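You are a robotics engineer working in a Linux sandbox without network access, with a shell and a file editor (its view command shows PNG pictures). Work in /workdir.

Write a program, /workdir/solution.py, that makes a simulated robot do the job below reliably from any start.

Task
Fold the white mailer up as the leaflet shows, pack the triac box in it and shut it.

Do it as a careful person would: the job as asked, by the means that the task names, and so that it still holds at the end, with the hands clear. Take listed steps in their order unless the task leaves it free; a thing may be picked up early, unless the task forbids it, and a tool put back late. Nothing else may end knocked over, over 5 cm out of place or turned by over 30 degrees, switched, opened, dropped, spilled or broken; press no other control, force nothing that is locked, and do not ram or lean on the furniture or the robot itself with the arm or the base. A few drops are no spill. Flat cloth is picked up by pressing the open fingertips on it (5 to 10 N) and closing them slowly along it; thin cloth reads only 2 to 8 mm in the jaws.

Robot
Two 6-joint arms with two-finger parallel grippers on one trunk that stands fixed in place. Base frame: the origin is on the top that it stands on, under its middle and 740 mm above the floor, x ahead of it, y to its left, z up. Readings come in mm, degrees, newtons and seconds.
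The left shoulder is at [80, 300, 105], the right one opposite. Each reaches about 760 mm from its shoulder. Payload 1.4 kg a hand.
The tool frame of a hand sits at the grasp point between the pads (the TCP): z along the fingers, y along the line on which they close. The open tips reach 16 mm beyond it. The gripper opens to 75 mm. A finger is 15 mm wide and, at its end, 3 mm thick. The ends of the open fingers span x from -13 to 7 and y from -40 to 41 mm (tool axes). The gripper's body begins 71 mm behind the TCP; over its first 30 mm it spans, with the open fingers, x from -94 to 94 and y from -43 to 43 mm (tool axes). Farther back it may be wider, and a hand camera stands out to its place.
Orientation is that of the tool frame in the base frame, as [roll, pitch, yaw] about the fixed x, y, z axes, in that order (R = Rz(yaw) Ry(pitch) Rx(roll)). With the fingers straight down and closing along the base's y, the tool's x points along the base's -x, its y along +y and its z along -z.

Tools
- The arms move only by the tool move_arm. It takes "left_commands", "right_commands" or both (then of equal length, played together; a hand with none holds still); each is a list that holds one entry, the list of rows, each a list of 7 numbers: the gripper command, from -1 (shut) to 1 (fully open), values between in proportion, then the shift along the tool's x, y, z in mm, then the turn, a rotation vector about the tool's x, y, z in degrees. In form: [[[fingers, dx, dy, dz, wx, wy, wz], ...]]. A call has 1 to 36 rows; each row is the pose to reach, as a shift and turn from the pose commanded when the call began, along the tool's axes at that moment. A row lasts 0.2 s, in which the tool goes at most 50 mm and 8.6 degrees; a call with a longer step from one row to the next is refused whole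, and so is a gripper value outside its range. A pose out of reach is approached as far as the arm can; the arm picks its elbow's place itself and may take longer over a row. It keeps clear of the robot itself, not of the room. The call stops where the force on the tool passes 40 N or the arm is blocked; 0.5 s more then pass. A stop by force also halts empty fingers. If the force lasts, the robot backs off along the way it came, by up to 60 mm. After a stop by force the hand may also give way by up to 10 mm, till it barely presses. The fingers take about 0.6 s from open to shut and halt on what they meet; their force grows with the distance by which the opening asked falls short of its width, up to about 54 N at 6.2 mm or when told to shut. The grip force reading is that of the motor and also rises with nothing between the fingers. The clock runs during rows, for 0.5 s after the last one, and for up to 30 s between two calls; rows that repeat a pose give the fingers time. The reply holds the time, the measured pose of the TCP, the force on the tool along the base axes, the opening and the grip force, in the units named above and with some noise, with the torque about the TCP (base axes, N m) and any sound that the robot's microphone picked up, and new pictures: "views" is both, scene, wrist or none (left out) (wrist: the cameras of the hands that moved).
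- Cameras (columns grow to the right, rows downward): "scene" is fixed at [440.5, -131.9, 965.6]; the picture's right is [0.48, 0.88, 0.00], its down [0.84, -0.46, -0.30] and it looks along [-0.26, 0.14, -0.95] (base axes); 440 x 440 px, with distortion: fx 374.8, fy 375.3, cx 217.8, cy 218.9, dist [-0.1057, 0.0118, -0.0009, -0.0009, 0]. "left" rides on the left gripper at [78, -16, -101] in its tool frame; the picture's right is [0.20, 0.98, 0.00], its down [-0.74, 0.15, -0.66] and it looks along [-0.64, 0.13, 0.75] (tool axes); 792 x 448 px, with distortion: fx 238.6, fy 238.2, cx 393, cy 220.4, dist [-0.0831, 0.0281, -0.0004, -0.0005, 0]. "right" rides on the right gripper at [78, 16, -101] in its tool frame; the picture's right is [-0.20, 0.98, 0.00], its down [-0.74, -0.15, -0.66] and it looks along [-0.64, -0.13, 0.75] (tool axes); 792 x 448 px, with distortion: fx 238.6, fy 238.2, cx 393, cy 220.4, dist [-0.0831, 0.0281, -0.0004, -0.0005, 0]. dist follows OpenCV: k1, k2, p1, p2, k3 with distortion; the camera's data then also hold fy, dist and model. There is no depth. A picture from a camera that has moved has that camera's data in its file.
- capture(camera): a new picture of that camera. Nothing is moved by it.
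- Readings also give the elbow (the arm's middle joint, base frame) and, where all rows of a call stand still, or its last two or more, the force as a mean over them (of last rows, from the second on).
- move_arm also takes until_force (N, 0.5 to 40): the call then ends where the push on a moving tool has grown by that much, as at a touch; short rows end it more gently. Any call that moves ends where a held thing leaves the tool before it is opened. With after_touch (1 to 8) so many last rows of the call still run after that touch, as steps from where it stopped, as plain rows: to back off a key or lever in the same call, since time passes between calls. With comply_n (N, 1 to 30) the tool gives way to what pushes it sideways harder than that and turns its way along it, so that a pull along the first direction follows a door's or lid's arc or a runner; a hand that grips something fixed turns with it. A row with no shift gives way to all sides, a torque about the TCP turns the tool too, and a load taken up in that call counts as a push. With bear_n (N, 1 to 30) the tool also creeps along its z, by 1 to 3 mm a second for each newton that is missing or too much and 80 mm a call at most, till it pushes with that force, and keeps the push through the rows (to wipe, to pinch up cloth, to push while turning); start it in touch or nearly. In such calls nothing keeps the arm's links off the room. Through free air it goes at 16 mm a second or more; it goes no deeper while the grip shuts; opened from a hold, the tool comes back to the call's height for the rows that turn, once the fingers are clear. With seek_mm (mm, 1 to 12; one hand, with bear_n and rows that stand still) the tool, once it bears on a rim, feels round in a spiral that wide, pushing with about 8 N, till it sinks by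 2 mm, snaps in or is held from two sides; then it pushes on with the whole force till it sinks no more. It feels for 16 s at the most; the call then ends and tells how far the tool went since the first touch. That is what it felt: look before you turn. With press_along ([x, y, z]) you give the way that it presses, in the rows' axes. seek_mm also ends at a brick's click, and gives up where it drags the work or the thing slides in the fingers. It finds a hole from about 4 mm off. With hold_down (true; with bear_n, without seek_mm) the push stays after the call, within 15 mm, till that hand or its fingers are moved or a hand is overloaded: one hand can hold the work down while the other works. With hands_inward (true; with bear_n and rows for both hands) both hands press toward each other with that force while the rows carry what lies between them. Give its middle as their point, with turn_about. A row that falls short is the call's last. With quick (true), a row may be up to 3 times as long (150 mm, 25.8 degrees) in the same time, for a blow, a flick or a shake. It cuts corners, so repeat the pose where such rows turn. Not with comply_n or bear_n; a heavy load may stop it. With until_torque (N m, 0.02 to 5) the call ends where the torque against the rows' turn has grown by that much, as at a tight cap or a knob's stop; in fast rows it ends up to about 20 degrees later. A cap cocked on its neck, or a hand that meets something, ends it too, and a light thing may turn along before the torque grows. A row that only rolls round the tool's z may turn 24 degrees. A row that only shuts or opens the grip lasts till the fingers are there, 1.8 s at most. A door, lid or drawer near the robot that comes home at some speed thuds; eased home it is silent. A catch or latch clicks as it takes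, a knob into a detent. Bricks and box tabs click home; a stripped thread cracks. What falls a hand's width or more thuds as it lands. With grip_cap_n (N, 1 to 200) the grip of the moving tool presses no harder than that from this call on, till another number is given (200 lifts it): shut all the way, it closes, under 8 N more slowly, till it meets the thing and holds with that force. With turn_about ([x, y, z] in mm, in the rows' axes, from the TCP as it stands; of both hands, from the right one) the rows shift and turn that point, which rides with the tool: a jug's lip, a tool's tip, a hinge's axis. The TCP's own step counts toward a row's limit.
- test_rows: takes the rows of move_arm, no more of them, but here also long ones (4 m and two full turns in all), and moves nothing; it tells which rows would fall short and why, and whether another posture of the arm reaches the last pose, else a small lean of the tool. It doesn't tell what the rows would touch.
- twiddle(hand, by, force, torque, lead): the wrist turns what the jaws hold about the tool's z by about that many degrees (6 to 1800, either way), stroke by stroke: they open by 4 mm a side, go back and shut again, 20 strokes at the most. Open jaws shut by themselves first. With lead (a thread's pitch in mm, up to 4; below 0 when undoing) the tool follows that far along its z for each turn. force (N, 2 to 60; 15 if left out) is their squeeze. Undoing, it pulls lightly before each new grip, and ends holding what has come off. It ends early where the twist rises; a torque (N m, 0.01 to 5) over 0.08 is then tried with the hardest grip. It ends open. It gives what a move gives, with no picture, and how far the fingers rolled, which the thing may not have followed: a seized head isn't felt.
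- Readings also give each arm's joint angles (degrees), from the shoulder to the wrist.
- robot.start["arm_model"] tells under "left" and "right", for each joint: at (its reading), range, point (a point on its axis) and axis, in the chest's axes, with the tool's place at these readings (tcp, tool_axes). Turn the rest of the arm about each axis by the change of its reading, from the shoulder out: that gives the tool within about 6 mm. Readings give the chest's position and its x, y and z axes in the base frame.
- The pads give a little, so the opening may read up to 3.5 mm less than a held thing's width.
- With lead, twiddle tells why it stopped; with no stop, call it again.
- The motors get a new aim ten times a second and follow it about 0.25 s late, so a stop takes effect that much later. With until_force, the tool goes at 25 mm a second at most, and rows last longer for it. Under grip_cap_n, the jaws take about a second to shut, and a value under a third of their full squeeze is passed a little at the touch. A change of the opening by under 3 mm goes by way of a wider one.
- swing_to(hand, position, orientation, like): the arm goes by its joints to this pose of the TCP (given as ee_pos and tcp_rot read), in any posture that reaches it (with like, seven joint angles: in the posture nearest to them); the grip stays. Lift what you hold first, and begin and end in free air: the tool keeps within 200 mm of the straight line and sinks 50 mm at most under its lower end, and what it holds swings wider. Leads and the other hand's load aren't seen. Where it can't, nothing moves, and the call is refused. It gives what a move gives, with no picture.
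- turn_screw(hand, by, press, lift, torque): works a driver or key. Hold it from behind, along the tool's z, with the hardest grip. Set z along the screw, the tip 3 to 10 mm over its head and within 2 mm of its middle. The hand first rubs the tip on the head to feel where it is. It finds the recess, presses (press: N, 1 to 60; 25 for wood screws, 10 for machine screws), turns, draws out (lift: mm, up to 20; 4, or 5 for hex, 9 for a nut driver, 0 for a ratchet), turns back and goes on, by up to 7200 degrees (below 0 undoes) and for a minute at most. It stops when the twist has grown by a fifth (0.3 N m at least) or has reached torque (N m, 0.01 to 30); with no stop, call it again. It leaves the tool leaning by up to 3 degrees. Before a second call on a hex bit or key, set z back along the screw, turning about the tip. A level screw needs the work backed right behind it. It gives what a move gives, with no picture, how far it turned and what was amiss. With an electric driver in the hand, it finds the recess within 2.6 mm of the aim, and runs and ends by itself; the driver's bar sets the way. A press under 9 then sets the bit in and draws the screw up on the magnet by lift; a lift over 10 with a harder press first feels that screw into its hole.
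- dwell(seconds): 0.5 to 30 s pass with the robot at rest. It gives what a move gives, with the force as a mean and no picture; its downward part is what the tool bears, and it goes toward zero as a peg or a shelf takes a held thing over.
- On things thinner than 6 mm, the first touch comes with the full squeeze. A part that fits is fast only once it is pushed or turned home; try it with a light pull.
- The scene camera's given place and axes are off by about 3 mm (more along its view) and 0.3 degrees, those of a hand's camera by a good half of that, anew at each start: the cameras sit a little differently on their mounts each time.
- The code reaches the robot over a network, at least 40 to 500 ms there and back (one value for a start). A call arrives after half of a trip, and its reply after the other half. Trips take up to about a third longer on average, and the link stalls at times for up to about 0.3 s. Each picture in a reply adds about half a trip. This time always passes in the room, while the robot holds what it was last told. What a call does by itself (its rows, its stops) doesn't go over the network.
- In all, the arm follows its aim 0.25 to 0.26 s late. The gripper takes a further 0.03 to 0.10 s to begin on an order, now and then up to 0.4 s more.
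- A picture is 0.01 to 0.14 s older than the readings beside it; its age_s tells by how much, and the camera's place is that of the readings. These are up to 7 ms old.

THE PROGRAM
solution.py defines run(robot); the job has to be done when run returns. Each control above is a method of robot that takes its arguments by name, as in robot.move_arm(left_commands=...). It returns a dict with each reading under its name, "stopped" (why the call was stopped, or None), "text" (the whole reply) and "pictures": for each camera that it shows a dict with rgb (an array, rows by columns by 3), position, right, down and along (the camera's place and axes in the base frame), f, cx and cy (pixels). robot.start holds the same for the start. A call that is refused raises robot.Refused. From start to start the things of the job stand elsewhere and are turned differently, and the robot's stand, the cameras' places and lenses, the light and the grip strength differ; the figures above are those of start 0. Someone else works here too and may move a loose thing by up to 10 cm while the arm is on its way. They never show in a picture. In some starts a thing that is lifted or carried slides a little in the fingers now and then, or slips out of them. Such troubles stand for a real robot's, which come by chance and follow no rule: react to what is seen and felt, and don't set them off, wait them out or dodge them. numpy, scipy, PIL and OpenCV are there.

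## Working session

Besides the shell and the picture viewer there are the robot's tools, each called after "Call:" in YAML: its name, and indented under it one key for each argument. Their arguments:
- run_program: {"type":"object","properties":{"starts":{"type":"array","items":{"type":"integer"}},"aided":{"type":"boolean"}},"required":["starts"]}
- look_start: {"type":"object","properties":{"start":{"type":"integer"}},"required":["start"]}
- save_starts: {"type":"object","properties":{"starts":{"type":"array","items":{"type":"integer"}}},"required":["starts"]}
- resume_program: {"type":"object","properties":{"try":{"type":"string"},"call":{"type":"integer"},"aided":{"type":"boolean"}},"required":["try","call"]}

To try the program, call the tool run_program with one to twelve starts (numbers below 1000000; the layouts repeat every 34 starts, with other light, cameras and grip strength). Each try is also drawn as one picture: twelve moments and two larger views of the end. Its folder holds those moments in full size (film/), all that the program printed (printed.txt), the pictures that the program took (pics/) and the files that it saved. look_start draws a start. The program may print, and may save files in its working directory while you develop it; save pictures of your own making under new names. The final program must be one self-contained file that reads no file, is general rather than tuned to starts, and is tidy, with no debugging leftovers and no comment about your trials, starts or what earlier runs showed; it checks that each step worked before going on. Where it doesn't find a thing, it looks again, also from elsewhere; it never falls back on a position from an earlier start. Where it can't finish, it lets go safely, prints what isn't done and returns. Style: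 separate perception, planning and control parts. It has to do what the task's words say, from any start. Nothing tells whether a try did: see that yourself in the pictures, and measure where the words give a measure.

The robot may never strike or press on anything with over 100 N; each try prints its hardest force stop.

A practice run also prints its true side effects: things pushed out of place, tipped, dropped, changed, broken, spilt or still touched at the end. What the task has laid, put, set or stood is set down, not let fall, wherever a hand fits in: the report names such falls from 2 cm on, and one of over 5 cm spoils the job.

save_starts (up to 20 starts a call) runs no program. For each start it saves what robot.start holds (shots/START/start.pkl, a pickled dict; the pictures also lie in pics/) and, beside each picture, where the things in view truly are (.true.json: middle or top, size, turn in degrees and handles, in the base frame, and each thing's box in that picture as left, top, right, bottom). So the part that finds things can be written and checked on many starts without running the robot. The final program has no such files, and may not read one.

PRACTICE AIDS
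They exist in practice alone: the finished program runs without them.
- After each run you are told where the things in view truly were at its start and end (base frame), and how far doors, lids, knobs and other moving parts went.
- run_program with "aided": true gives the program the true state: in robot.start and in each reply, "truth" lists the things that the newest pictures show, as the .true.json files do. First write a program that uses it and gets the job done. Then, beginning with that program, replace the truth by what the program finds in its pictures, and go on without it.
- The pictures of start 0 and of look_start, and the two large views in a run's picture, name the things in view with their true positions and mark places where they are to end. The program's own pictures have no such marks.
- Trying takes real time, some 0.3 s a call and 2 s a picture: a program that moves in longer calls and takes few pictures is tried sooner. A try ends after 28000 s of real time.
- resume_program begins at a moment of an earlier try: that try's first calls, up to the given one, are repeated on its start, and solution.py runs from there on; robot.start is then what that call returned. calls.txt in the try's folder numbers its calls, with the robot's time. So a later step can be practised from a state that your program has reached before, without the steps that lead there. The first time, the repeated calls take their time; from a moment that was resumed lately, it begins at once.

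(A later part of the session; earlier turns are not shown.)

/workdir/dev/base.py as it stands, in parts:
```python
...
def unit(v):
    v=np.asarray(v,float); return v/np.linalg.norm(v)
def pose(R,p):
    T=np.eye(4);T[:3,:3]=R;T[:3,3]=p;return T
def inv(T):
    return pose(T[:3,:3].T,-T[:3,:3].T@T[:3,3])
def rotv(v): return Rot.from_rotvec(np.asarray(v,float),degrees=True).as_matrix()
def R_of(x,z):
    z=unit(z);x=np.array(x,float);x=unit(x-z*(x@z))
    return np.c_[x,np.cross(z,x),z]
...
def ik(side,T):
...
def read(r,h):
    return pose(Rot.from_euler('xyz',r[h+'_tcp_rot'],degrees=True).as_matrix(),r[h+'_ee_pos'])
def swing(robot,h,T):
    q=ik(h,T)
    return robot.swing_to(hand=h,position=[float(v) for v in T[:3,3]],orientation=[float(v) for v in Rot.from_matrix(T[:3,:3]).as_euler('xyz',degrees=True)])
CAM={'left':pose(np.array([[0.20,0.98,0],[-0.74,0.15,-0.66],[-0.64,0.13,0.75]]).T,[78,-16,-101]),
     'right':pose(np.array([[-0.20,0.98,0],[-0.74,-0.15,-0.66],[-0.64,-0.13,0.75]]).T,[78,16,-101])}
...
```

View /workdir/v/a.png

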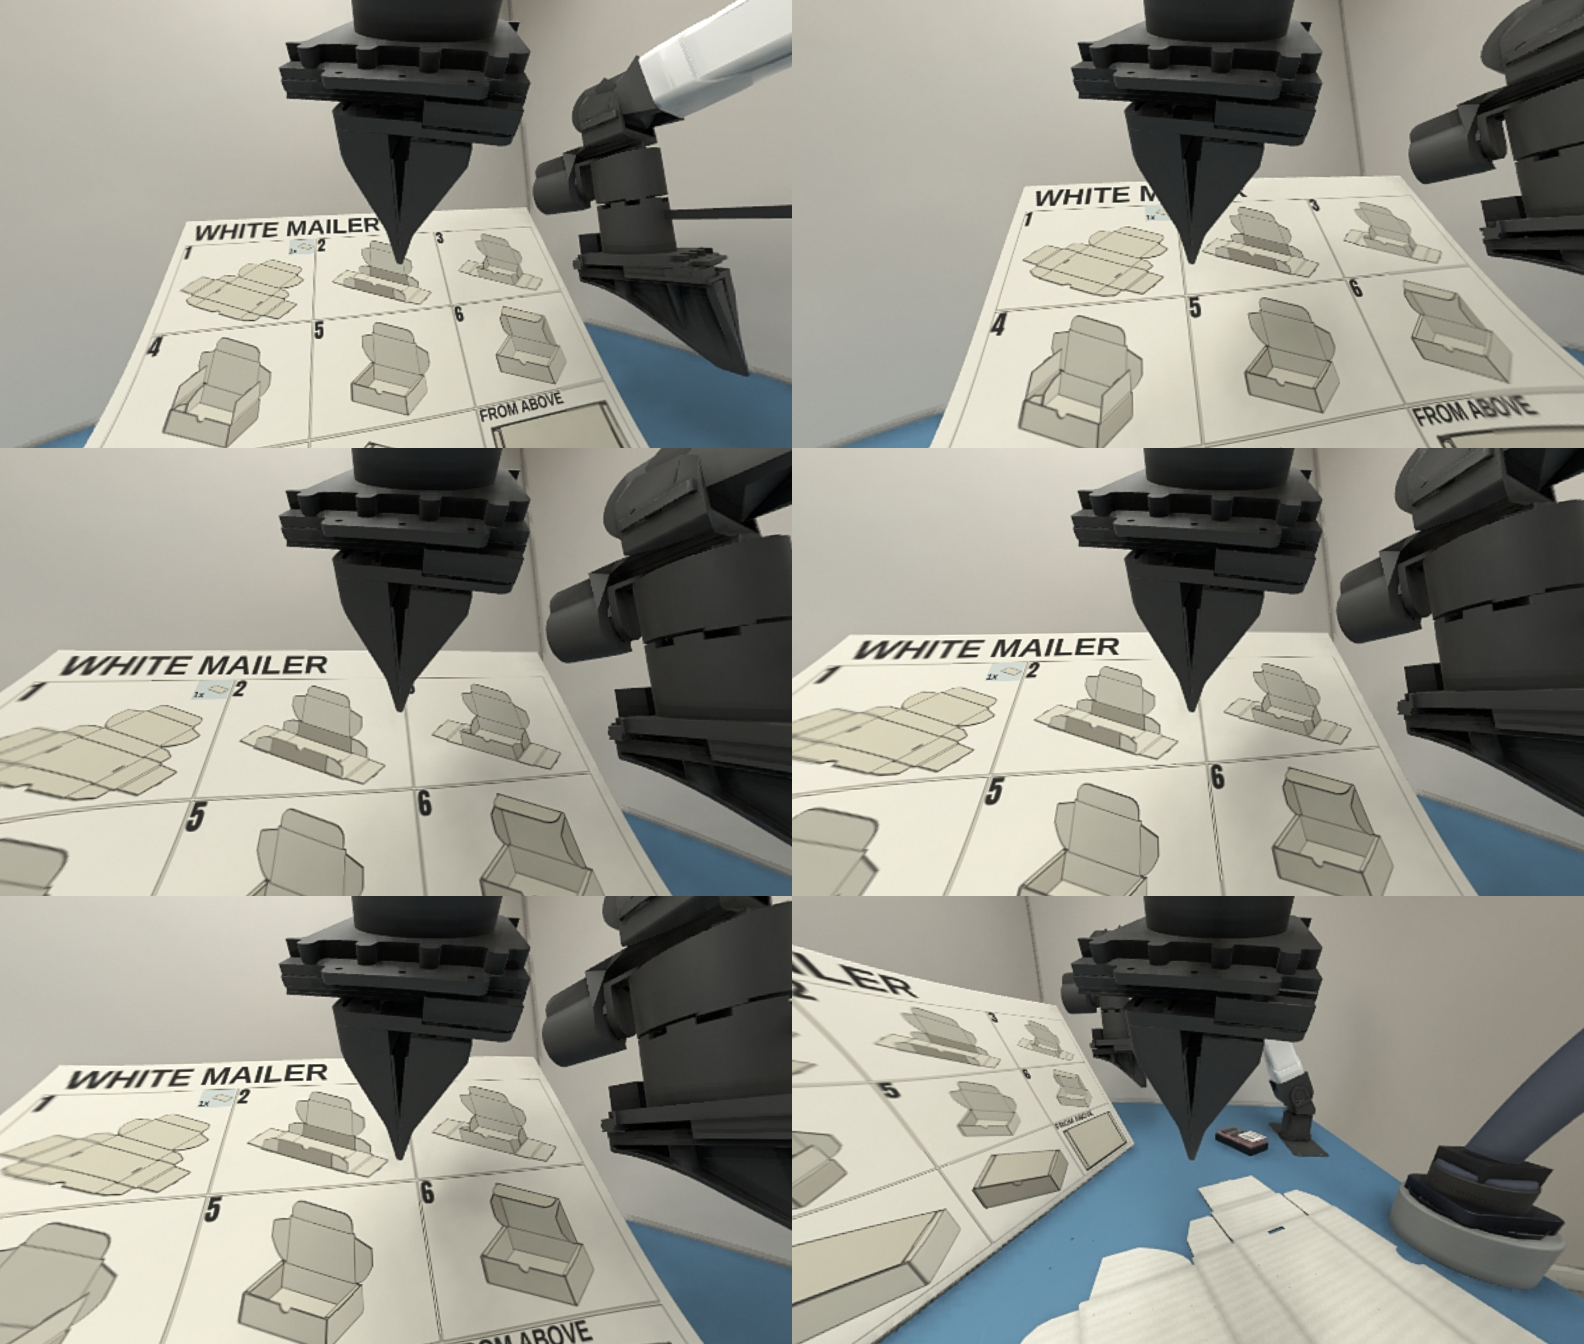

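```bash
cd /workdir; cat > solution.py <<'E'
import sys; sys.path.insert(0,'/workdir/dev')
from base import *
import pickle
def run(robot):
    log=[]
    def go(h,T):
        print(h,ik(h,T))
        try: r=swing(robot,h,T); print(r[h+'_ee_pos'])
        except robot.Refused as e: print('refused',e)
    def camlook(h,c,target,down):
        z=unit(np.array(target,float)-c); y=np.array(down,float); y=unit(y-z*(y@z)); 
        return pose(np.c_[np.cross(y,z),y,z],c)@inv(CAM[h])
    def shot(h):
        r0=robot.dwell(seconds=0.5); r=robot.capture(camera=h); log.append((r0,r))
    robot.move_arm(left_commands=[[[-1,0,0,0,0,0,0]]*3],right_commands=[[[-1,0,0,0,0,0,0]]*3])
    # blank from above
    for p,yaw in (([250,-20,110],-70),([220,-110,130],-50),([120,-60,130],-90)):
        go('left',pose(rotv([0,0,yaw])@R_of([-1,0,0],[-0.0,0,-1]),p)); shot('left')
    go('left',pose(R_of([0,1,0],[0,-0.75,-1]),[330,70,110])); 
    for roll in (0,45,90,-45,-90):
        R=R_of([0,-1,0],[0,0.2,-1])@rotv([0,0,roll])
        go('right',pose(R,[350,-30,110])); shot('left')
    robot.move_arm(right_commands=[[[1,0,0,0,0,0,0]]*3]); shot('left')
    for roll in (0,90):
        R=R_of([0,-1,0],[0,0.2,-1])@rotv([0,0,roll])
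        go('right',pose(R,[350,-30,110])); shot('left')
    robot.move_arm(left_commands=[[[1,0,0,0,0,0,0]]*3]); shot('left')
    pickle.dump(log,open('log.pkl','wb'))
E
```

```text
(no output)
```

Call:
run_program:
  starts: [0]

```text
start 0: the program ran to its end; ended at 29 s after 38 calls; force stops 0; side effects: none; picture: runs/005_start0/film.png
truly, at the start (base frame, mm): white mailer middle [207.0, -106.0, 2.0], turned 72.0 degrees; triac box middle [95.0, 148.0, 14.0], turned -159.0 degrees; white mailer inside top [203.0, -105.0, 3.0], turned 72.0 degrees; white mailer left front ear middle [243.0, -231.0, 2.0], turned to -0.0 degrees (shut 90.0, open 0.0); white mailer front wall middle [278.0, -130.0, 2.0], turned to 0.0 degrees (shut 90.0, open 0.0); white mailer left outer wall middle [171.0, -213.0, 2.0], turned to -0.0 degrees (shut 90.0, open 0.0); white mailer left wall top middle [162.0, -239.0, 2.0], turned to -0.0 degrees (shut 90.0, open 0.0); white mailer left inner wall middle [154.0, -264.0, 2.0], turned to 0.0 degrees (shut 90.0, open 0.0); white mailer right inner wall middle [259.0, 52.0, 2.0], turned to 0.0 degrees (shut 90.0, open 0.0); white mailer right front ear middle [311.0, -28.0, 2.0], turned to -0.0 degrees (shut 90.0, open 0.0); white mailer right wall top middle [251.0, 27.0, 2.0], turned to 0.0 degrees (shut 90.0, open 0.0); white mailer left back ear middle [103.0, -184.0, 2.0], turned to 0.0 degrees (shut 90.0, open 0.0); white mailer right outer wall middle [242.0, 1.0, 2.0], turned to -0.0 degrees (shut 90.0, open 0.0); white mailer back wall middle [135.0, -82.0, 2.0], turned to -0.0 degrees (shut 90.0, open 0.0); white mailer right back ear middle [170.0, 19.0, 2.0], turned to 0.0 degrees (shut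 90.0, open 0.0); white mailer left lid wing middle [34.0, -148.0, 2.0], turned to 0.0 degrees (shut 90.0, open 0.0)
truly, at the end (base frame, mm): white mailer middle [207.0, -106.0, 2.0], turned 72.0 degrees; triac box middle [95.0, 148.0, 14.0], turned -159.0 degrees; white mailer inside top [203.0, -105.0, 3.0], turned 72.0 degrees; white mailer right front ear middle [311.0, -28.0, 2.0], turned to -0.0 degrees (shut 90.0, open 0.0); white mailer right inner wall middle [259.0, 52.0, 2.0], turned to 0.0 degrees (shut 90.0, open 0.0); white mailer right wall top middle [251.0, 27.0, 2.0], turned to 0.0 degrees (shut 90.0, open 0.0); white mailer right outer wall middle [242.0, 1.0, 2.0], turned to -0.0 degrees (shut 90.0, open 0.0); white mailer front wall middle [278.0, -130.0, 2.0], turned to 0.0 degrees (shut 90.0, open 0.0); white mailer right back ear middle [170.0, 19.0, 2.0], turned to 0.0 degrees (shut 90.0, open 0.0); white mailer back wall middle [135.0, -82.0, 2.0], turned to -0.0 degrees (shut 90.0, open 0.0); white mailer left front ear middle [243.0, -231.0, 2.0], turned to -0.0 degrees (shut 90.0, open 0.0); white mailer right lid wing middle [94.0, 31.0, 2.0], turned to 0.0 degrees (shut 90.0, open 0.0); white mailer left outer wall middle [171.0, -213.0, 2.0], turned to -0.0 degrees (shut 90.0, open 0.0); white mailer lid middle [65.0, -59.0, 2.0], turned to -0.0 degrees (shut 90.0, open 0.0); white mailer left wall top middle [162.0, -239.0, 2.0], turned to -0.0 degrees (shut 90.0, open 0.0); white mailer left back ear middle [103.0, -184.0, 2.0], turned to 0.0 degrees (shut 90.0, open 0.0)
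truly, parts that move: white mailer left front ear turns from 90 (shut) to 0 (open) degrees: -0 at the start, -0 to -0 on the way, -0 at the end; white mailer front wall turns from 90 (shut) to 0 (open) degrees: 0 at the start, 0 to 0 on the way, 0 at the end; white mailer left outer wall turns from 90 (shut) to 0 (open) degrees: -0 at the start, -0 to -0 on the way, -0 at the end; white mailer left wall top turns from 90 (shut) to 0 (open) degrees: -0 at the start, -0 to -0 on the way, -0 at the end; white mailer left inner wall turns from 90 (shut) to 0 (open) degrees: 0 at the start, 0 to 0 on the way, 0 at the end; white mailer right inner wall turns from 90 (shut) to 0 (open) degrees: 0 at the start, 0 to 0 on the way, 0 at the end; white mailer right front ear turns from 90 (shut) to 0 (open) degrees: -0 at the start, -0 to -0 on the way, -0 at the end; white mailer right wall top turns from 90 (shut) to 0 (open) degrees: 0 at the start, 0 to 0 on the way, 0 at the end
left [60.4 33.2 65.1 81.8 90.  -9.6]
[248.1, -23.7, 111.0]
left [nan nan nan nan nan nan]
refused it found no way there; nothing moved
left [81.6 31.9 62.4 85.6 90.  -8.4]
[117.6, -61.4, 124.0]
left [ 31.5   4.2 106.4  48.   59.2 -52.6]
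[330.4, 69.5, 109.0]
right [ 44.   27.4  72.8  71.9  81.9 -45.4]
refused it found no way there; nothing moved
right [39.8 31.4 67.3 74.  81.3 -4.6]
[352.2, -32.6, 110.6]
right [35.4 29.3 71.9 72.2 80.8 35.9]
[350.3, -30.5, 106.5]
right [ 46.   19.9  84.1  67.9  82.2 -88.5]
refused it found no way there; nothing moved
right [  44.    13.1   94.2   64.8   81.9 -135.5]
refused it found no way there; nothing moved
right [ 44.   27.4  72.8  71.9  81.9 -45.4]
refused it found no way there; nothing moved
right [35.4 29.3 71.9 72.2 80.8 35.9]
[349.9, -30.8, 108.0]
```

```bash
cd /workdir; python3 -c "
import cv2,glob,numpy as np
f=sorted(glob.glob('runs/005_start0/pics/*_left.png'))[1:]
print(f)
ims=[cv2.imread(x)[::-1,::-1] for x in f]
ims=[(255*(im/255.)**0.6).astype('uint8') for im in ims]
ims=[ims[i] for i in (0,2,3,4,5,8,10,11)]
cv2.imwrite('v/a.png',np.vstack([np.hstack(ims[i:i+2]) for i in (0,2,4,6)]))
"
```

```text
['runs/005_start0/pics/004_left.png', 'runs/005_start0/pics/008_left.png', 'runs/005_start0/pics/011_left.png', 'runs/005_start0/pics/016_left.png', 'runs/005_start0/pics/019_left.png', 'runs/005_start0/pics/023_left.png', 'runs/005_start0/pics/026_left.png', 'runs/005_start0/pics/029_left.png', 'runs/005_start0/pics/033_left.png', 'runs/005_start0/pics/036_left.png', 'runs/005_start0/pics/039_left.png', 'runs/005_start0/pics/043_left.png']
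```

View /workdir/v/a.png

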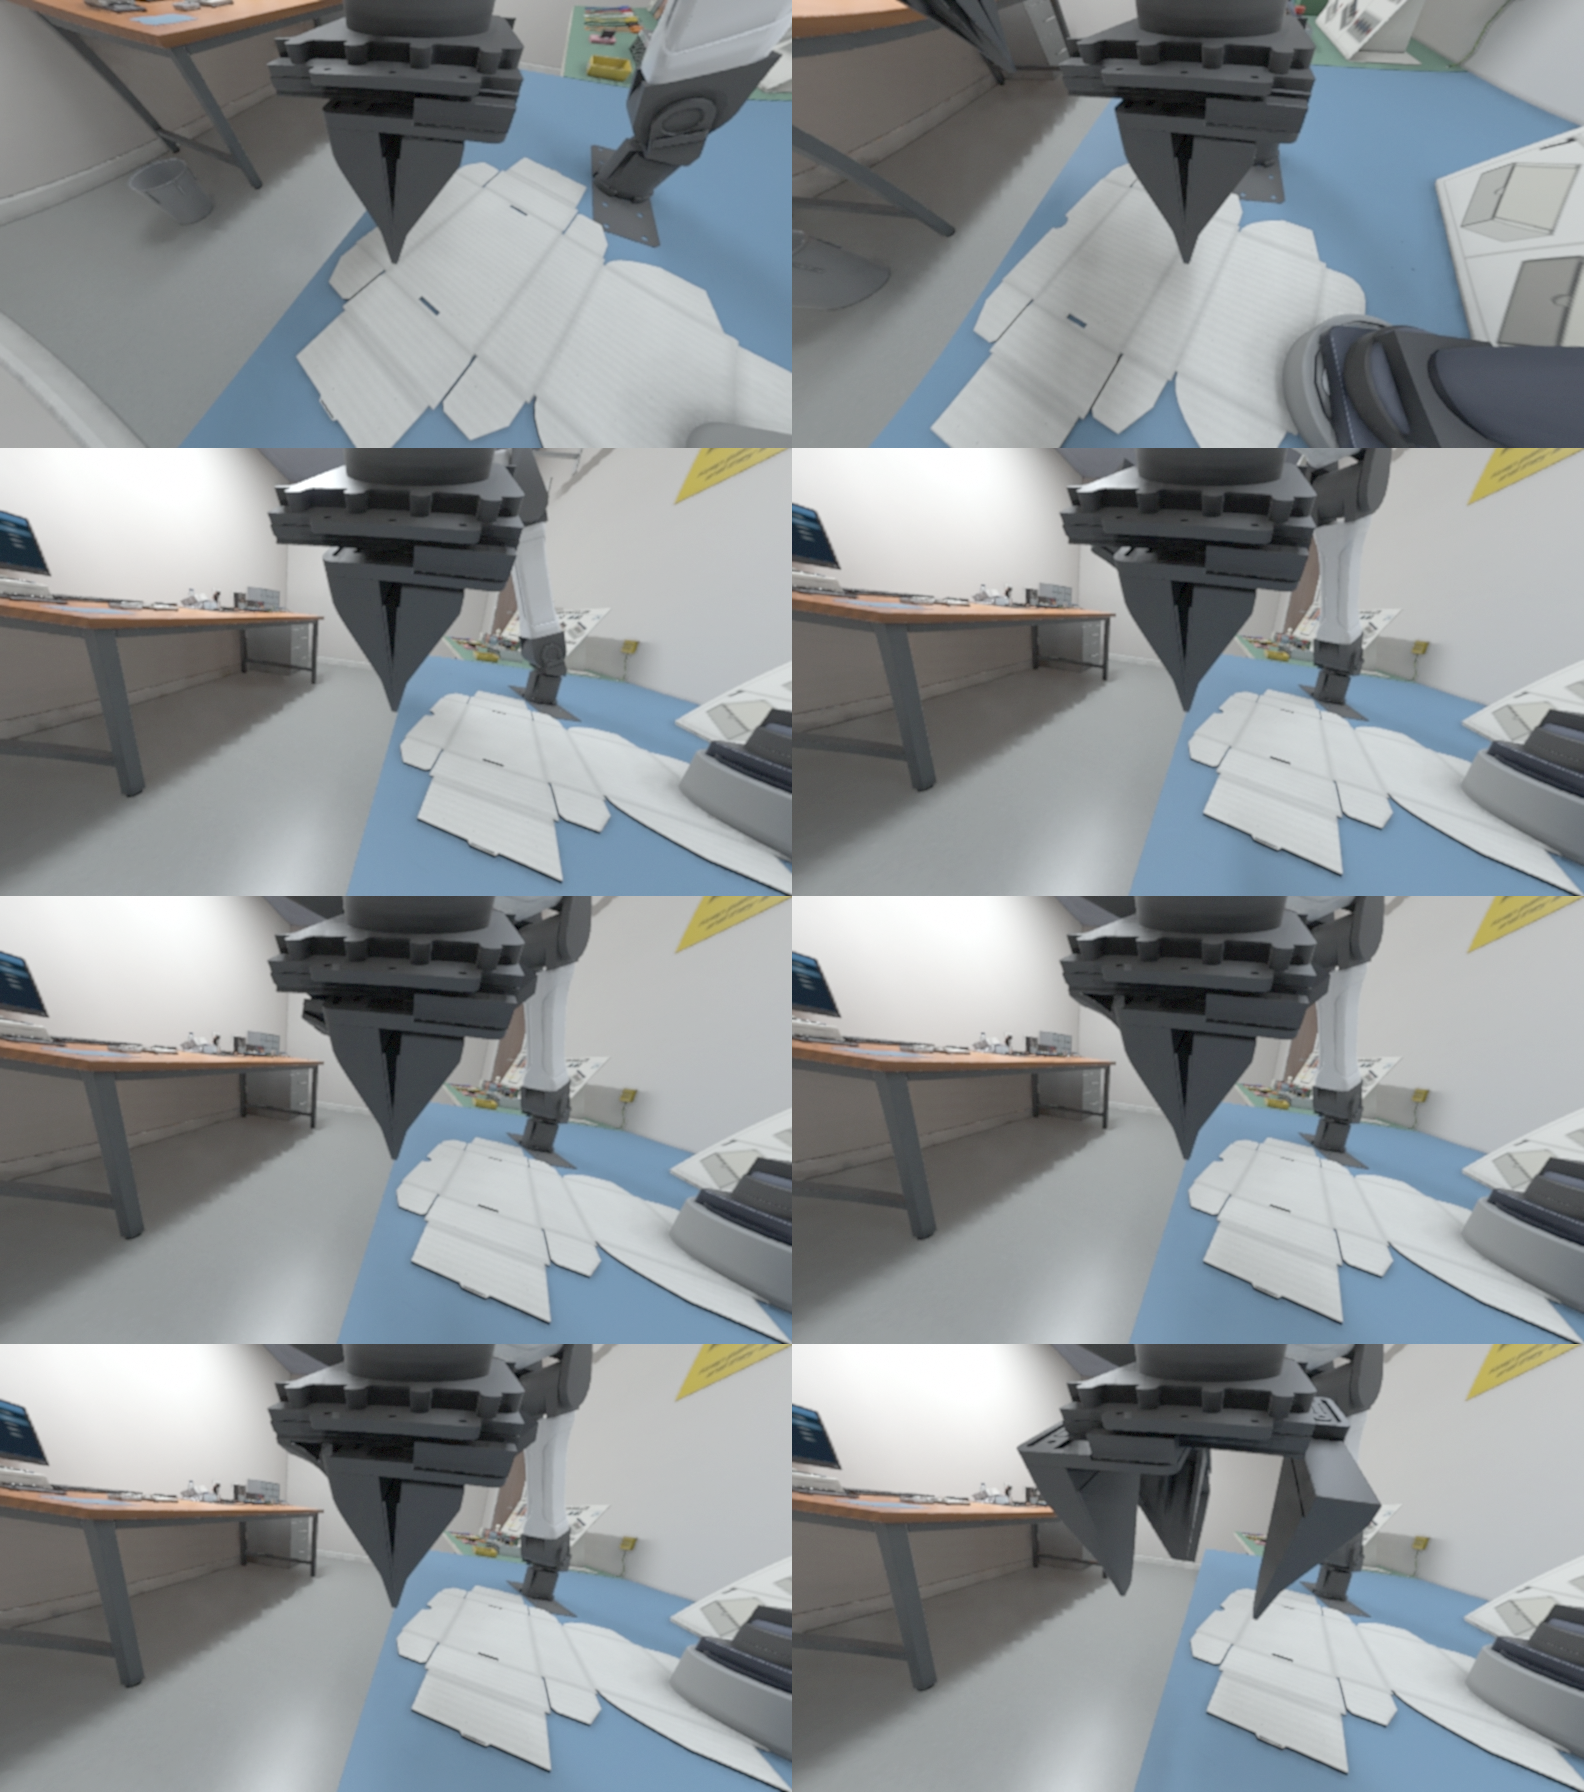

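```bash
cd /workdir; cat > solution.py <<'E'
import sys; sys.path.insert(0,'/workdir/dev')
from base import *
import pickle
def run(robot):
    log=[]
    def go(h,T):
        print(h,ik(h,T))
        try: r=swing(robot,h,T); print(r[h+'_ee_pos']); return True
        except robot.Refused as e: print('refused',e)
    def shot(h):
        r0=robot.dwell(seconds=0.5); r=robot.capture(camera=h); log.append((r0,r))
    robot.move_arm(left_commands=[[[-1,0,0,0,0,0,0]]*3],right_commands=[[[-1,0,0,0,0,0,0]]*3])
    go('left',pose(rotv([0,0,-40])@R_of([0,1,0],[0,-0.7,-1]),[200,0,170])); 
    for g in (-1,1):
      robot.move_arm(right_commands=[[[g,0,0,0,0,0,0]]*3])
      for roll in (-90,-45,0,45,90):
        R=R_of([-1,0,0],[0,0.0,-1])@rotv([0,0,roll])
        R=rotv([0,0,50])@rotv([0,-12,0])@R
        w=np.array([380,-45,130.])
        if go('right',pose(R,w+44*R[:,0])): shot('left')
    pickle.dump(log,open('log.pkl','wb'))
E
sed -i 's/rotv(\[0,0,-40\])@R_of/rotv([0,0,20])@R_of/; s/\[200,0,170\]/[230,-10,150]/' solution.py
```

```text
(no output)
```

Call:
run_program:
  starts: [0]

```text
start 0: the program ran to its end; ended at 28 s after 30 calls; force stops 0; side effects: none; picture: runs/006_start0/film.png
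truly, at the start (base frame, mm): white mailer middle [207.0, -106.0, 2.0], turned 72.0 degrees; triac box middle [95.0, 148.0, 14.0], turned -159.0 degrees; white mailer inside top [203.0, -105.0, 3.0], turned 72.0 degrees; white mailer left front ear middle [243.0, -231.0, 2.0], turned to -0.0 degrees (shut 90.0, open 0.0); white mailer front wall middle [278.0, -130.0, 2.0], turned to 0.0 degrees (shut 90.0, open 0.0); white mailer left outer wall middle [171.0, -213.0, 2.0], turned to -0.0 degrees (shut 90.0, open 0.0); white mailer left wall top middle [162.0, -239.0, 2.0], turned to -0.0 degrees (shut 90.0, open 0.0); white mailer left inner wall middle [154.0, -264.0, 2.0], turned to 0.0 degrees (shut 90.0, open 0.0); white mailer right inner wall middle [259.0, 52.0, 2.0], turned to 0.0 degrees (shut 90.0, open 0.0); white mailer right front ear middle [311.0, -28.0, 2.0], turned to -0.0 degrees (shut 90.0, open 0.0); white mailer right wall top middle [251.0, 27.0, 2.0], turned to 0.0 degrees (shut 90.0, open 0.0); white mailer left back ear middle [103.0, -184.0, 2.0], turned to 0.0 degrees (shut 90.0, open 0.0); white mailer right outer wall middle [242.0, 1.0, 2.0], turned to -0.0 degrees (shut 90.0, open 0.0); white mailer back wall middle [135.0, -82.0, 2.0], turned to -0.0 degrees (shut 90.0, open 0.0); white mailer right back ear middle [170.0, 19.0, 2.0], turned to 0.0 degrees (shut 90.0, open 0.0); white mailer left lid wing middle [34.0, -148.0, 2.0], turned to 0.0 degrees (shut 90.0, open 0.0)
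truly, at the end (base frame, mm): white mailer middle [207.0, -106.0, 2.0], turned 72.0 degrees; triac box middle [95.0, 148.0, 14.0], turned -159.0 degrees; white mailer inside top [203.0, -105.0, 3.0], turned 72.0 degrees; white mailer right front ear middle [311.0, -28.0, 2.0], turned to -0.0 degrees (shut 90.0, open 0.0); white mailer right inner wall middle [259.0, 52.0, 2.0], turned to 0.0 degrees (shut 90.0, open 0.0); white mailer front wall middle [278.0, -130.0, 2.0], turned to 0.0 degrees (shut 90.0, open 0.0); white mailer right wall top middle [251.0, 27.0, 2.0], turned to 0.0 degrees (shut 90.0, open 0.0); white mailer right outer wall middle [242.0, 1.0, 2.0], turned to -0.0 degrees (shut 90.0, open 0.0); white mailer right back ear middle [170.0, 19.0, 2.0], turned to 0.0 degrees (shut 90.0, open 0.0); white mailer right lid wing middle [94.0, 31.0, 2.0], turned to 0.0 degrees (shut 90.0, open 0.0); white mailer left front ear middle [243.0, -231.0, 2.0], turned to -0.0 degrees (shut 90.0, open 0.0); white mailer back wall middle [135.0, -82.0, 2.0], turned to -0.0 degrees (shut 90.0, open 0.0); white mailer left outer wall middle [171.0, -213.0, 2.0], turned to -0.0 degrees (shut 90.0, open 0.0); white mailer lid middle [65.0, -59.0, 2.0], turned to -0.0 degrees (shut 90.0, open 0.0); white mailer left wall top middle [162.0, -239.0, 2.0], turned to -0.0 degrees (shut 90.0, open 0.0); white mailer left back ear middle [103.0, -184.0, 2.0], turned to 0.0 degrees (shut 90.0, open 0.0)
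truly, parts that move: white mailer left front ear turns from 90 (shut) to 0 (open) degrees: -0 at the start, -0 to -0 on the way, -0 at the end; white mailer front wall turns from 90 (shut) to 0 (open) degrees: 0 at the start, 0 to 0 on the way, 0 at the end; white mailer left outer wall turns from 90 (shut) to 0 (open) degrees: -0 at the start, -0 to -0 on the way, -0 at the end; white mailer left wall top turns from 90 (shut) to 0 (open) degrees: -0 at the start, -0 to -0 on the way, -0 at the end; white mailer left inner wall turns from 90 (shut) to 0 (open) degrees: 0 at the start, 0 to 0 on the way, 0 at the end; white mailer right inner wall turns from 90 (shut) to 0 (open) degrees: 0 at the start, 0 to 0 on the way, 0 at the end; white mailer right front ear turns from 90 (shut) to 0 (open) degrees: -0 at the start, -0 to -0 on the way, -0 at the end; white mailer right wall top turns from 90 (shut) to 0 (open) degrees: 0 at the start, 0 to 0 on the way, 0 at the end
left [ 59.5  -4.1 107.   42.6  84.   -8.6]
[230.4, -10.2, 148.8]
right [  37.5   19.5   81.6   67.1   87.4 -102.2]
[413.9, -73.2, 128.5]
right [ 37.5  19.5  81.6  67.1  87.4 -57.2]
[384.0, -88.3, 122.1]
right [ 37.5  19.5  81.6  67.1  87.4 -12.2]
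[352.1, -77.4, 119.0]
right [37.5 19.5 81.6 67.1 87.4 32.8]
refused it found no way there; nothing moved
right [37.5 19.5 81.6 67.1 87.4 77.8]
[347.0, -16.3, 130.0]
right [  37.5   19.5   81.6   67.1   87.4 -102.2]
[414.3, -74.7, 131.4]
right [ 37.5  19.5  81.6  67.1  87.4 -57.2]
[384.3, -88.9, 123.7]
right [ 37.5  19.5  81.6  67.1  87.4 -12.2]
[353.1, -78.8, 120.6]
right [37.5 19.5 81.6 67.1 87.4 32.8]
refused it found no way there; nothing moved
right [37.5 19.5 81.6 67.1 87.4 77.8]
[342.4, -80.7, 110.2]
```

```bash
cd /workdir; cat > dev/portrait.py <<'E'
import sys,glob,pickle; sys.path.insert(0,'/workdir/dev')
from base import *
d=sorted(glob.glob('/workdir/runs/*'))[-1]
log=pickle.load(open(d+'/log.pkl','rb'))
ims=[]
for r0,r in log:
    c=r['pictures']['left'];T=read(r0,'right')
    Rc=np.c_[c['right'],c['down'],c['along']];K=np.array([[c['f'],0,c['cx']],[0,c['fy'],c['cy']],[0,0,1]])
    tgt=T[:3,3]-45*T[:3,2]-25*T[:3,0]
    z=unit(tgt-c['position']);y=unit(T[:3,2]-z*(z@T[:3,2]));V=np.c_[np.cross(y,z),y,z]
    dist=np.linalg.norm(tgt-c['position']);f=dist*2
    Kn=np.array([[f,0,180],[0,f,220],[0,0,1]])
    m1,m2=cv2.initUndistortRectifyMap(K,np.array(c['dist']),V.T@Rc,Kn,(360,400),cv2.CV_32F)
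    im=cv2.remap(c['rgb'][:,:,::-1].copy(),m1,m2,cv2.INTER_CUBIC)
    im=(255*(im/255.)**0.5).astype('uint8')
    cv2.putText(im,str((T[:3,:3].T@z).round(2))+' %d'%dist,(5,390),0,0.5,(0,0,255),1)
    ims.append(im)
while len(ims)%5: ims.append(ims[0]*0)
cv2.imwrite('/workdir/v/a.png',np.vstack([np.hstack(ims[i:i+5]) for i in range(0,len(ims),5)]))
E
python3 dev/portrait.py
```

```text
(no output)
```

View /workdir/v/a.png

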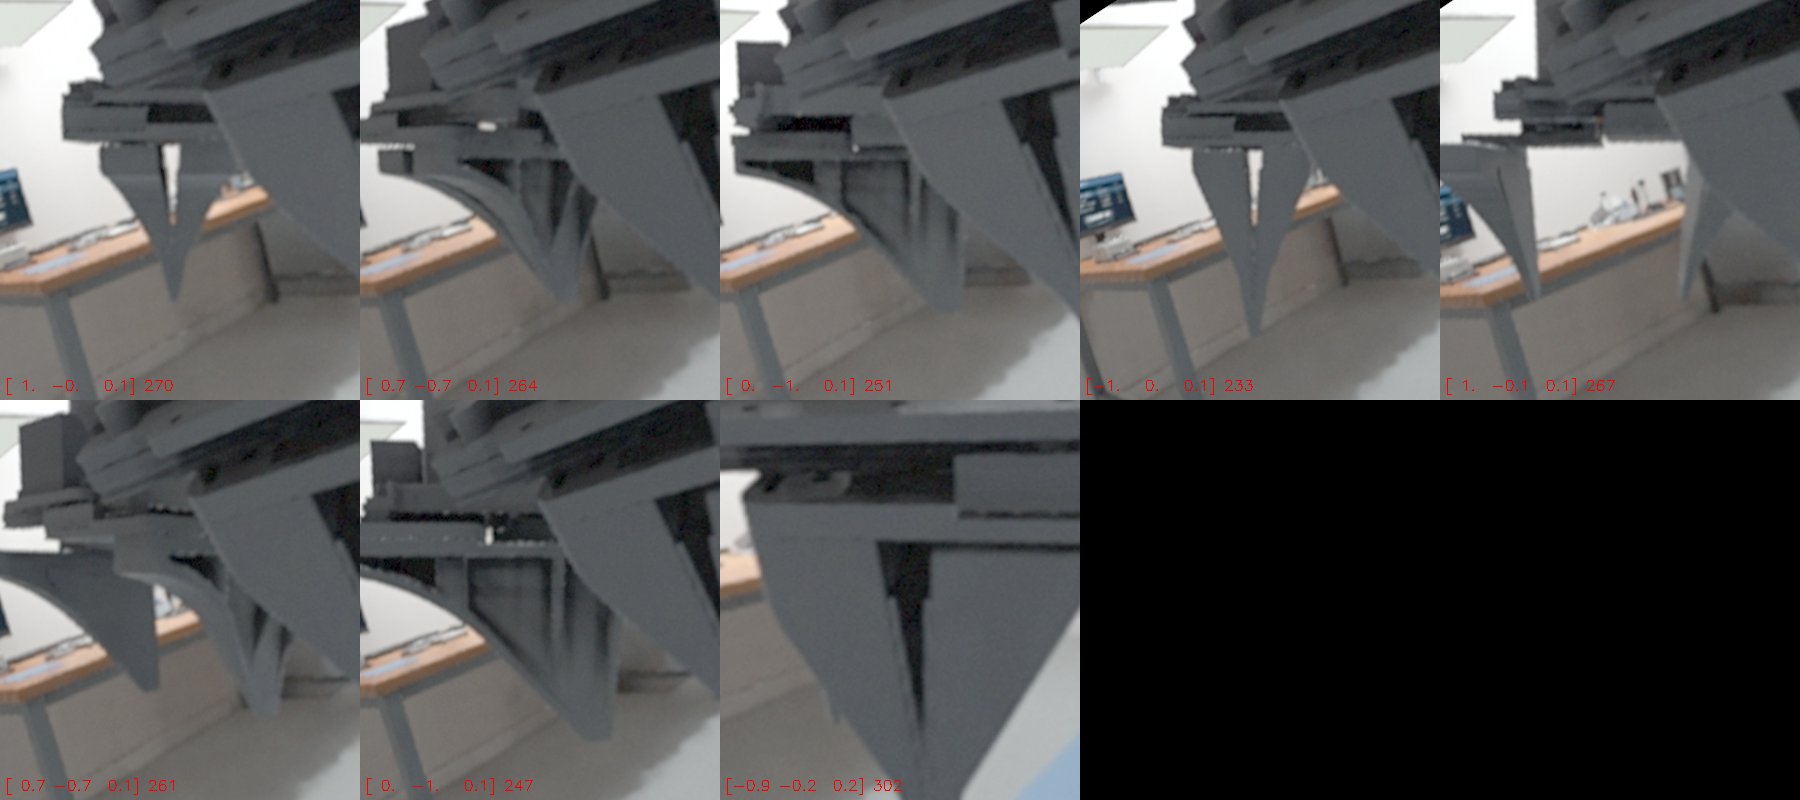

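```bash
cd /workdir; cat > dev/mot.py <<'E'
from base import *
import pickle
HANDS=('left','right')
SHORT={'front wall':'F','back wall':'B','lid':'L','tuck flap':'T','left front ear':'lfe','right front ear':'rfe','left back ear':'lbe','right back ear':'rbe',
 'left outer wall':'lo','right outer wall':'ro','left wall top':'lt','right wall top':'rt','left inner wall':'li','right inner wall':'ri','left lid wing':'lw','right lid wing':'rw'}
def truth_of(r):
    out={}
    for t in r.get('truth',[]):
        n=t['name']
        if n=='white mailer': out['M']=t
        elif n=='triac box': out['box']=t
        elif n.startswith('white mailer ') and n[13:] in SHORT: out[SHORT[n[13:]]]=t
    return out
def true_frame(r):
    t=truth_of(r)['M'];c=t['centre']
    return pose(rotv([0,0,t['yaw']]),[c[0],c[1],0])
def tstr(r):
    t=truth_of(r);s=''
    if 'M' in t: s+='M %s y%s t%s |'%([int(v) for v in t['M']['centre']],t['M']['yaw'],t['M']['tilt'])
    for k in SHORT.values():
        if k in t and abs(t[k]['now'])>0.5: s+=' %s%d'%(k,t[k]['now'])
    return s
def between(A,B,u):
    rv=Rot.from_matrix(A[:3,:3].T@B[:3,:3]).as_rotvec(degrees=True)
    return pose(A[:3,:3]@rotv(rv*u),A[:3,3]+(B[:3,3]-A[:3,3])*u)
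def gap(A,B):
    return np.linalg.norm(A[:3,3]-B[:3,3]),np.degrees(Rot.from_matrix(A[:3,:3].T@B[:3,:3]).magnitude())
def shifted(T,d):
    T=T.copy();T[:3,3]+=d;return T
TIP=np.array([0,0,16.])
def tip_pose(R,p,tip=TIP): return pose(R,np.asarray(p,float)-R@tip)
class Bot:
    def __init__(s,robot,cmd=None,grip=None):
        s.robot=robot;s.r=robot.start;s.log=[]
        s.cmd=cmd or {h:read(s.r,h) for h in HANDS}
        s.grip=grip or {h:s.r[h+'_grip_width']/37.5-1 for h in HANDS}
        s.grip={h:float(np.clip(g,-1,1)) for h,g in s.grip.items()}
        s.F=np.eye(4)
    def note(s,tag,hands=HANDS):
        r=s.r;Fi=inv(s.F);txt='%-10s t%.1f'%(tag,r['clock'])
        for h in hands:
            T=Fi@read(r,h);C=Fi@s.cmd[h]
            txt+=' %s tip%s cmd-%s F%s w%.0f'%(h[0],T[:3,3]+T[:3,:3]@TIP,C[:3,3]+C[:3,:3]@TIP-T[:3,3]-T[:3,:3]@TIP,Fi[:3,:3]@np.array(r[h+'_force']),r[h+'_grip_width'])
        snd=[l for l in r['text'].split('\n') if 'sound' in l or 'heard' in l]
        print(txt,tstr(r),r['stopped'] or '',*snd)
    def swing(s,h,T):
        s.r=swing(s.robot,h,T);s.cmd[h]=T.copy();s.log.append((dict(s.cmd),s.r));return s.r
    def shot(s,cam):
        r=s.robot.capture(camera=cam);s.log.append((dict(s.cmd),dict(s.r,pictures=r['pictures'],truth=r.get('truth',[]))));return r['pictures'][cam]
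    def move(s,left=None,right=None,step=20,turn=7,hold=0,**kw):
        """left/right: list of poses or (pose,grip); played together key by key"""
        keys={h:k for h,k in (('left',left),('right',right)) if k is not None}
        for h in keys:
            if not isinstance(keys[h],list): keys[h]=[keys[h]]
        n=max(len(k) for k in keys.values());rows={h:[] for h in keys};cur={h:(s.cmd[h],s.grip[h]) for h in keys}
        for i in range(n):
            nxt={}
            for h,k in keys.items():
                e=k[min(i,len(k)-1)];nxt[h]=e if isinstance(e,tuple) else (e,cur[h][1])
                if nxt[h][0] is None: nxt[h]=(cur[h][0],nxt[h][1])
            m=max(max(np.ceil(gap(cur[h][0],nxt[h][0])[0]/step-1e-6),np.ceil(gap(cur[h][0],nxt[h][0])[1]/turn-1e-6),1) for h in keys)
            for j in range(1,int(m)+1):
                for h in keys: rows[h].append((between(cur[h][0],nxt[h][0],j/m),cur[h][1]+(nxt[h][1]-cur[h][1])*j/m))
            cur=nxt
        for h in keys: rows[h]+=[rows[h][-1]]*hold
        N=len(next(iter(rows.values())))
        for a in range(0,N,36):
            args={}
            for h in keys:
                I=inv(s.cmd[h]);L=[]
                for T,g in rows[h][a:a+36]:
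                    D=I@T;L.append([float(np.clip(g,-1,1))]+[float(v) for v in D[:3,3]]+[float(v) for v in Rot.from_matrix(D[:3,:3]).as_rotvec(degrees=True)])
                args[h+'_commands']=[L]
            s.r=s.robot.move_arm(**args,**kw)
            for h in keys:
                s.cmd[h],s.grip[h]=rows[h][min(a+36,N)-1]
                if s.r['stopped']: s.cmd[h]=read(s.r,h)
            s.log.append((dict(s.cmd),s.r))
            if s.r['stopped']: break
        return s.r
    def save(s): pickle.dump(s.log,open('log.pkl','wb'))
def hand_R(az,tilt,roll=0,lean=0):
    """fingers pointing down, tipped by tilt toward azimuth az; roll about the fingers"""
    return rotv([0,0,az])@rotv([0,-tilt,0])@rotv([lean,0,0])@np.diag([-1.,1,-1])@rotv([0,0,roll])
E
cat > solution.py <<'E'
import sys; sys.path.insert(0,'/workdir/dev')
from mot import *
def run(robot):
    b=Bot(robot);M=true_frame(robot.start);b.F=M
    def P(R,p): return M@tip_pose(R,p)
    b.move(left=(None,-1),right=(None,-1),hold=2)
    # stiffness: right hand presses the floor of the blank
    R=hand_R(0,15)
    print(ik('right',P(R,[-50,0,30])))
    b.swing('right',P(R,[-50,0,30]));b.note('swing',['right']);print(b.r['text'][:0])
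    b.move(right=P(R,[-50,0,30]),hold=3,views='wrist');b.note('hold',['right'])
    for z in (20,12,9,6,3,0,-3,-6,-9,-12):
        b.move(right=P(R,[-50,0,z]),hold=2);b.note('z%d'%z,['right'])
    robot.dwell(seconds=3);b.move(right=P(R,[-50,0,z]),hold=2);b.note('later',['right'])
    R=hand_R(180,40)
    print(ik('left',P(R,[205,0,30])))
    b.swing('left',P(R,[205,0,30]));b.note('swing')
    for z in (15,9,6,3,0,-3,-6):
        b.move(left=P(R,[205,20,z]),hold=2);b.note('z%d'%z,['left'])
    b.shot('left')
    for x in (195,190,185,180,175,170,165):
        b.move(left=P(R,[x,20,-4]),hold=1);b.note('x%d'%x)
    b.shot('left')
    for z in (0,4,8,12,16,20,25,30):
        b.move(left=P(R,[x,20,z]),hold=1);b.note('z%d'%z)
    b.shot('left');b.shot('right')
    b.save()
E
```

```text
(no output)
```

Call:
run_program:
  starts: [0]
  aided: true

```text
start 0: the program ran to its end; ended at 49 s after 42 calls; force stops 0; side effects: mailer is still touched; picture: runs/007_start0/film.png
truly, at the start (base frame, mm): white mailer middle [207.0, -106.0, 2.0], turned 72.0 degrees; triac box middle [95.0, 148.0, 14.0], turned -159.0 degrees; white mailer inside top [203.0, -105.0, 3.0], turned 72.0 degrees; white mailer left front ear middle [243.0, -231.0, 2.0], turned to -0.0 degrees (shut 90.0, open 0.0); white mailer front wall middle [278.0, -130.0, 2.0], turned to 0.0 degrees (shut 90.0, open 0.0); white mailer left outer wall middle [171.0, -213.0, 2.0], turned to -0.0 degrees (shut 90.0, open 0.0); white mailer left wall top middle [162.0, -239.0, 2.0], turned to -0.0 degrees (shut 90.0, open 0.0); white mailer left inner wall middle [154.0, -264.0, 2.0], turned to 0.0 degrees (shut 90.0, open 0.0); white mailer right inner wall middle [259.0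, 52.0, 2.0], turned to 0.0 degrees (shut 90.0, open 0.0); white mailer right front ear middle [311.0, -28.0, 2.0], turned to -0.0 degrees (shut 90.0, open 0.0); white mailer right wall top middle [251.0, 27.0, 2.0], turned to 0.0 degrees (shut 90.0, open 0.0); white mailer left back ear middle [103.0, -184.0, 2.0], turned to 0.0 degrees (shut 90.0, open 0.0); white mailer right outer wall middle [242.0, 1.0, 2.0], turned to -0.0 degrees (shut 90.0, open 0.0); white mailer back wall middle [135.0, -82.0, 2.0], turned to -0.0 degrees (shut 90.0, open 0.0); white mailer right back ear middle [170.0, 19.0, 2.0], turned to 0.0 degrees (shut 90.0, open 0.0); white mailer left lid wing middle [34.0, -148.0, 2.0], turned to 0.0 degrees (shut 90.0, open 0.0)
truly, at the end (base frame, mm): white mailer middle [207.0, -106.0, 2.0], turned 72.0 degrees; triac box middle [95.0, 148.0, 14.0], turned -159.0 degrees; white mailer right inner wall middle [260.0, 52.0, 2.0], turned to -0.0 degrees (shut 90.0, open 0.0); white mailer right wall top middle [251.0, 27.0, 2.0], turned to -0.0 degrees (shut 90.0, open 0.0); white mailer left outer wall middle [171.0, -213.0, 2.0], turned to 0.0 degrees (shut 90.0, open 0.0); white mailer right outer wall middle [243.0, 1.0, 2.0], turned to 0.0 degrees (shut 90.0, open 0.0); white mailer back wall middle [135.0, -82.0, 2.0], turned to 0.0 degrees (shut 90.0, open 0.0); white mailer left back ear middle [103.0, -184.0, 2.0], turned to 0.0 degrees (shut 90.0, open 0.0); white mailer left wall top middle [163.0, -239.0, 2.0], turned to -0.0 degrees (shut 90.0, open 0.0); white mailer front wall middle [278.0, -130.0, 2.0], turned to 0.0 degrees (shut 90.0, open 0.0); white mailer right back ear middle [170.0, 19.0, 2.0], turned to 0.0 degrees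 (shut 90.0, open 0.0); white mailer left front ear middle [243.0, -231.0, 2.0], turned to 0.0 degrees (shut 90.0, open 0.0); white mailer left inner wall middle [154.0, -264.0, 2.0], turned to -0.0 degrees (shut 90.0, open 0.0); white mailer right front ear middle [311.0, -28.0, 2.0], turned to -0.0 degrees (shut 90.0, open 0.0); white mailer lid middle [65.0, -59.0, 2.0], turned to -0.0 degrees (shut 90.0, open 0.0); white mailer left lid wing middle [34.0, -147.0, 2.0], turned to 0.0 degrees (shut 90.0, open 0.0)
truly, parts that move: white mailer left front ear turns from 90 (shut) to 0 (open) degrees: -0 at the start, -0 to -0 on the way, 0 at the end; white mailer front wall turns from 90 (shut) to 0 (open) degrees: 0 at the start, 0 to 0 on the way, 0 at the end; white mailer left outer wall turns from 90 (shut) to 0 (open) degrees: -0 at the start, -0 to -0 on the way, 0 at the end; white mailer left wall top turns from 90 (shut) to 0 (open) degrees: -0 at the start, -0 to -0 on the way, -0 at the end; white mailer left inner wall turns from 90 (shut) to 0 (open) degrees: 0 at the start, 0 to 0 on the way, -0 at the end; white mailer right inner wall turns from 90 (shut) to 0 (open) degrees: 0 at the start, 0 to 0 on the way, -0 at the end; white mailer right front ear turns from 90 (shut) to 0 (open) degrees: -0 at the start, -0 to -0 on the way, -0 at the end; white mailer right wall top turns from 90 (shut) to 0 (open) degrees: 0 at the start, 0 to 0 on the way, -0 at the end
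.2] w0 r tip[-48.2   0.7   1. ] cmd-[ -1.8  -0.7 -13. ] F[-2.7  1.5 17.1] w0 M [207, -106, 2] y72.0 t0 | 
x185       t35.9 l tip[201.8  18.8   7.8] cmd-[-16.8   1.2 -11.8] F[11.4  3.  17.2] w0 r tip[-48.2   0.7   1. ] cmd-[ -1.8  -0.7 -13. ] F[-2.9  1.9 17.2] w0 M [207, -106, 2] y72.0 t0 | 
x180       t36.9 l tip[201.2  18.8   8. ] cmd-[-21.2   1.2 -12. ] F[11.4  3.1 18.1] w0 r tip[-48.2   0.6   1. ] cmd-[ -1.8  -0.6 -13. ] F[-2.8  1.9 16.6] w0 M [207, -106, 2] y72.0 t0 | 
x175       t38.0 l tip[200.2  18.7   7.8] cmd-[-25.2   1.3 -11.8] F[13.1  2.7 18.2] w0 r tip[-48.2   0.6   1. ] cmd-[ -1.8  -0.6 -13. ] F[-2.9  0.6 17.6] w0 M [207, -106, 2] y72.0 t0 | 
x170       t39.0 l tip[199.7  18.4   7.5] cmd-[-29.7   1.6 -11.5] F[15.1  3.8 20.6] w0 r tip[-48.2   0.6   1. ] cmd-[ -1.8  -0.6 -13. ] F[-2.8  0.9 16.2] w0 M [207, -106, 2] y72.0 t0 | 
x165       t40.0 l tip[198.9  18.3   7.9] cmd-[-33.9   1.7 -11.9] F[15.2  4.7 21.3] w0 r tip[-48.2   0.6   1. ] cmd-[ -1.8  -0.6 -13. ] F[-3.   1.9 16.5] w0 M [207, -106, 2] y72.0 t0 | 
z0         t41.5 l tip[198.9  18.3   8.1] cmd-[-33.9   1.7  -8.1] F[14.3  2.2 18.6] w0 r tip[-48.2   0.6   1. ] cmd-[ -1.8  -0.6 -13. ] F[-3.2  1.8 16.7] w0 M [207, -106, 2] y72.0 t0 | 
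z4         t42.5 l tip[199.   18.2   8.3] cmd-[-34.    1.8  -4.3] F[12.1  1.7 12.4] w0 r tip[-48.2   0.6   1. ] cmd-[ -1.8  -0.6 -13. ] F[-3.2  0.4 17.2] w0 M [207, -106, 2] y72.0 t0 | 
z8         t43.5 l tip[176.7  22.4  10.9] cmd-[-11.7  -2.4  -2.9] F[3.4 1.  3.9] w0 r tip[-48.2   0.6   1. ] cmd-[ -1.8  -0.6 -13. ] F[-4.2  1.6 17. ] w0 M [207, -106, 2] y72.0 t0 | 
z12        t44.6 l tip[176.7  22.4  11.3] cmd-[-11.7  -2.4   0.7] F[3.5 1.5 2.9] w0 r tip[-48.2   0.6   1. ] cmd-[ -1.8  -0.6 -13. ] F[-2.9  1.3 17.6] w0 M [207, -106, 2] y72.0 t0 | 
z16        t45.7 l tip[176.   22.5  12.2] cmd-[-11.   -2.5   3.8] F[2.8 0.3 1.6] w0 r tip[-48.2   0.6   1. ] cmd-[ -1.8  -0.6 -13. ] F[-3.2  1.2 17. ] w0 M [207, -106, 2] y72.0 t0 | 
z20        t46.7 l tip[170.1  20.4  18. ] cmd-[-5.1 -0.4  2. ] F[0.5 0.2 0.4] w0 r tip[-48.2   0.6   1. ] cmd-[ -1.8  -0.6 -13. ] F[-2.9  1.7 16.7] w0 M [207, -106, 2] y72.0 t0 | 
z25        t47.8 l tip[167.4  20.1  22.1] cmd-[-2.4 -0.1  2.9] F[ 0.6 -1.5  0.2] w0 r tip[-48.2   0.6   1. ] cmd-[ -1.8  -0.6 -13. ] F[-3.   2.3 17.3] w0 M [207, -106, 2] y72.0 t0 | 
z30        t48.8 l tip[167.2  19.9  26.5] cmd-[-2.2  0.1  3.5] F[0.  0.2 0. ] w0 r tip[-48.2   0.5   1. ] cmd-[ -1.8  -0.5 -13. ] F[-3.7  0.9 17.1] w0 M [207, -106, 2] y72.0 t0 |
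```

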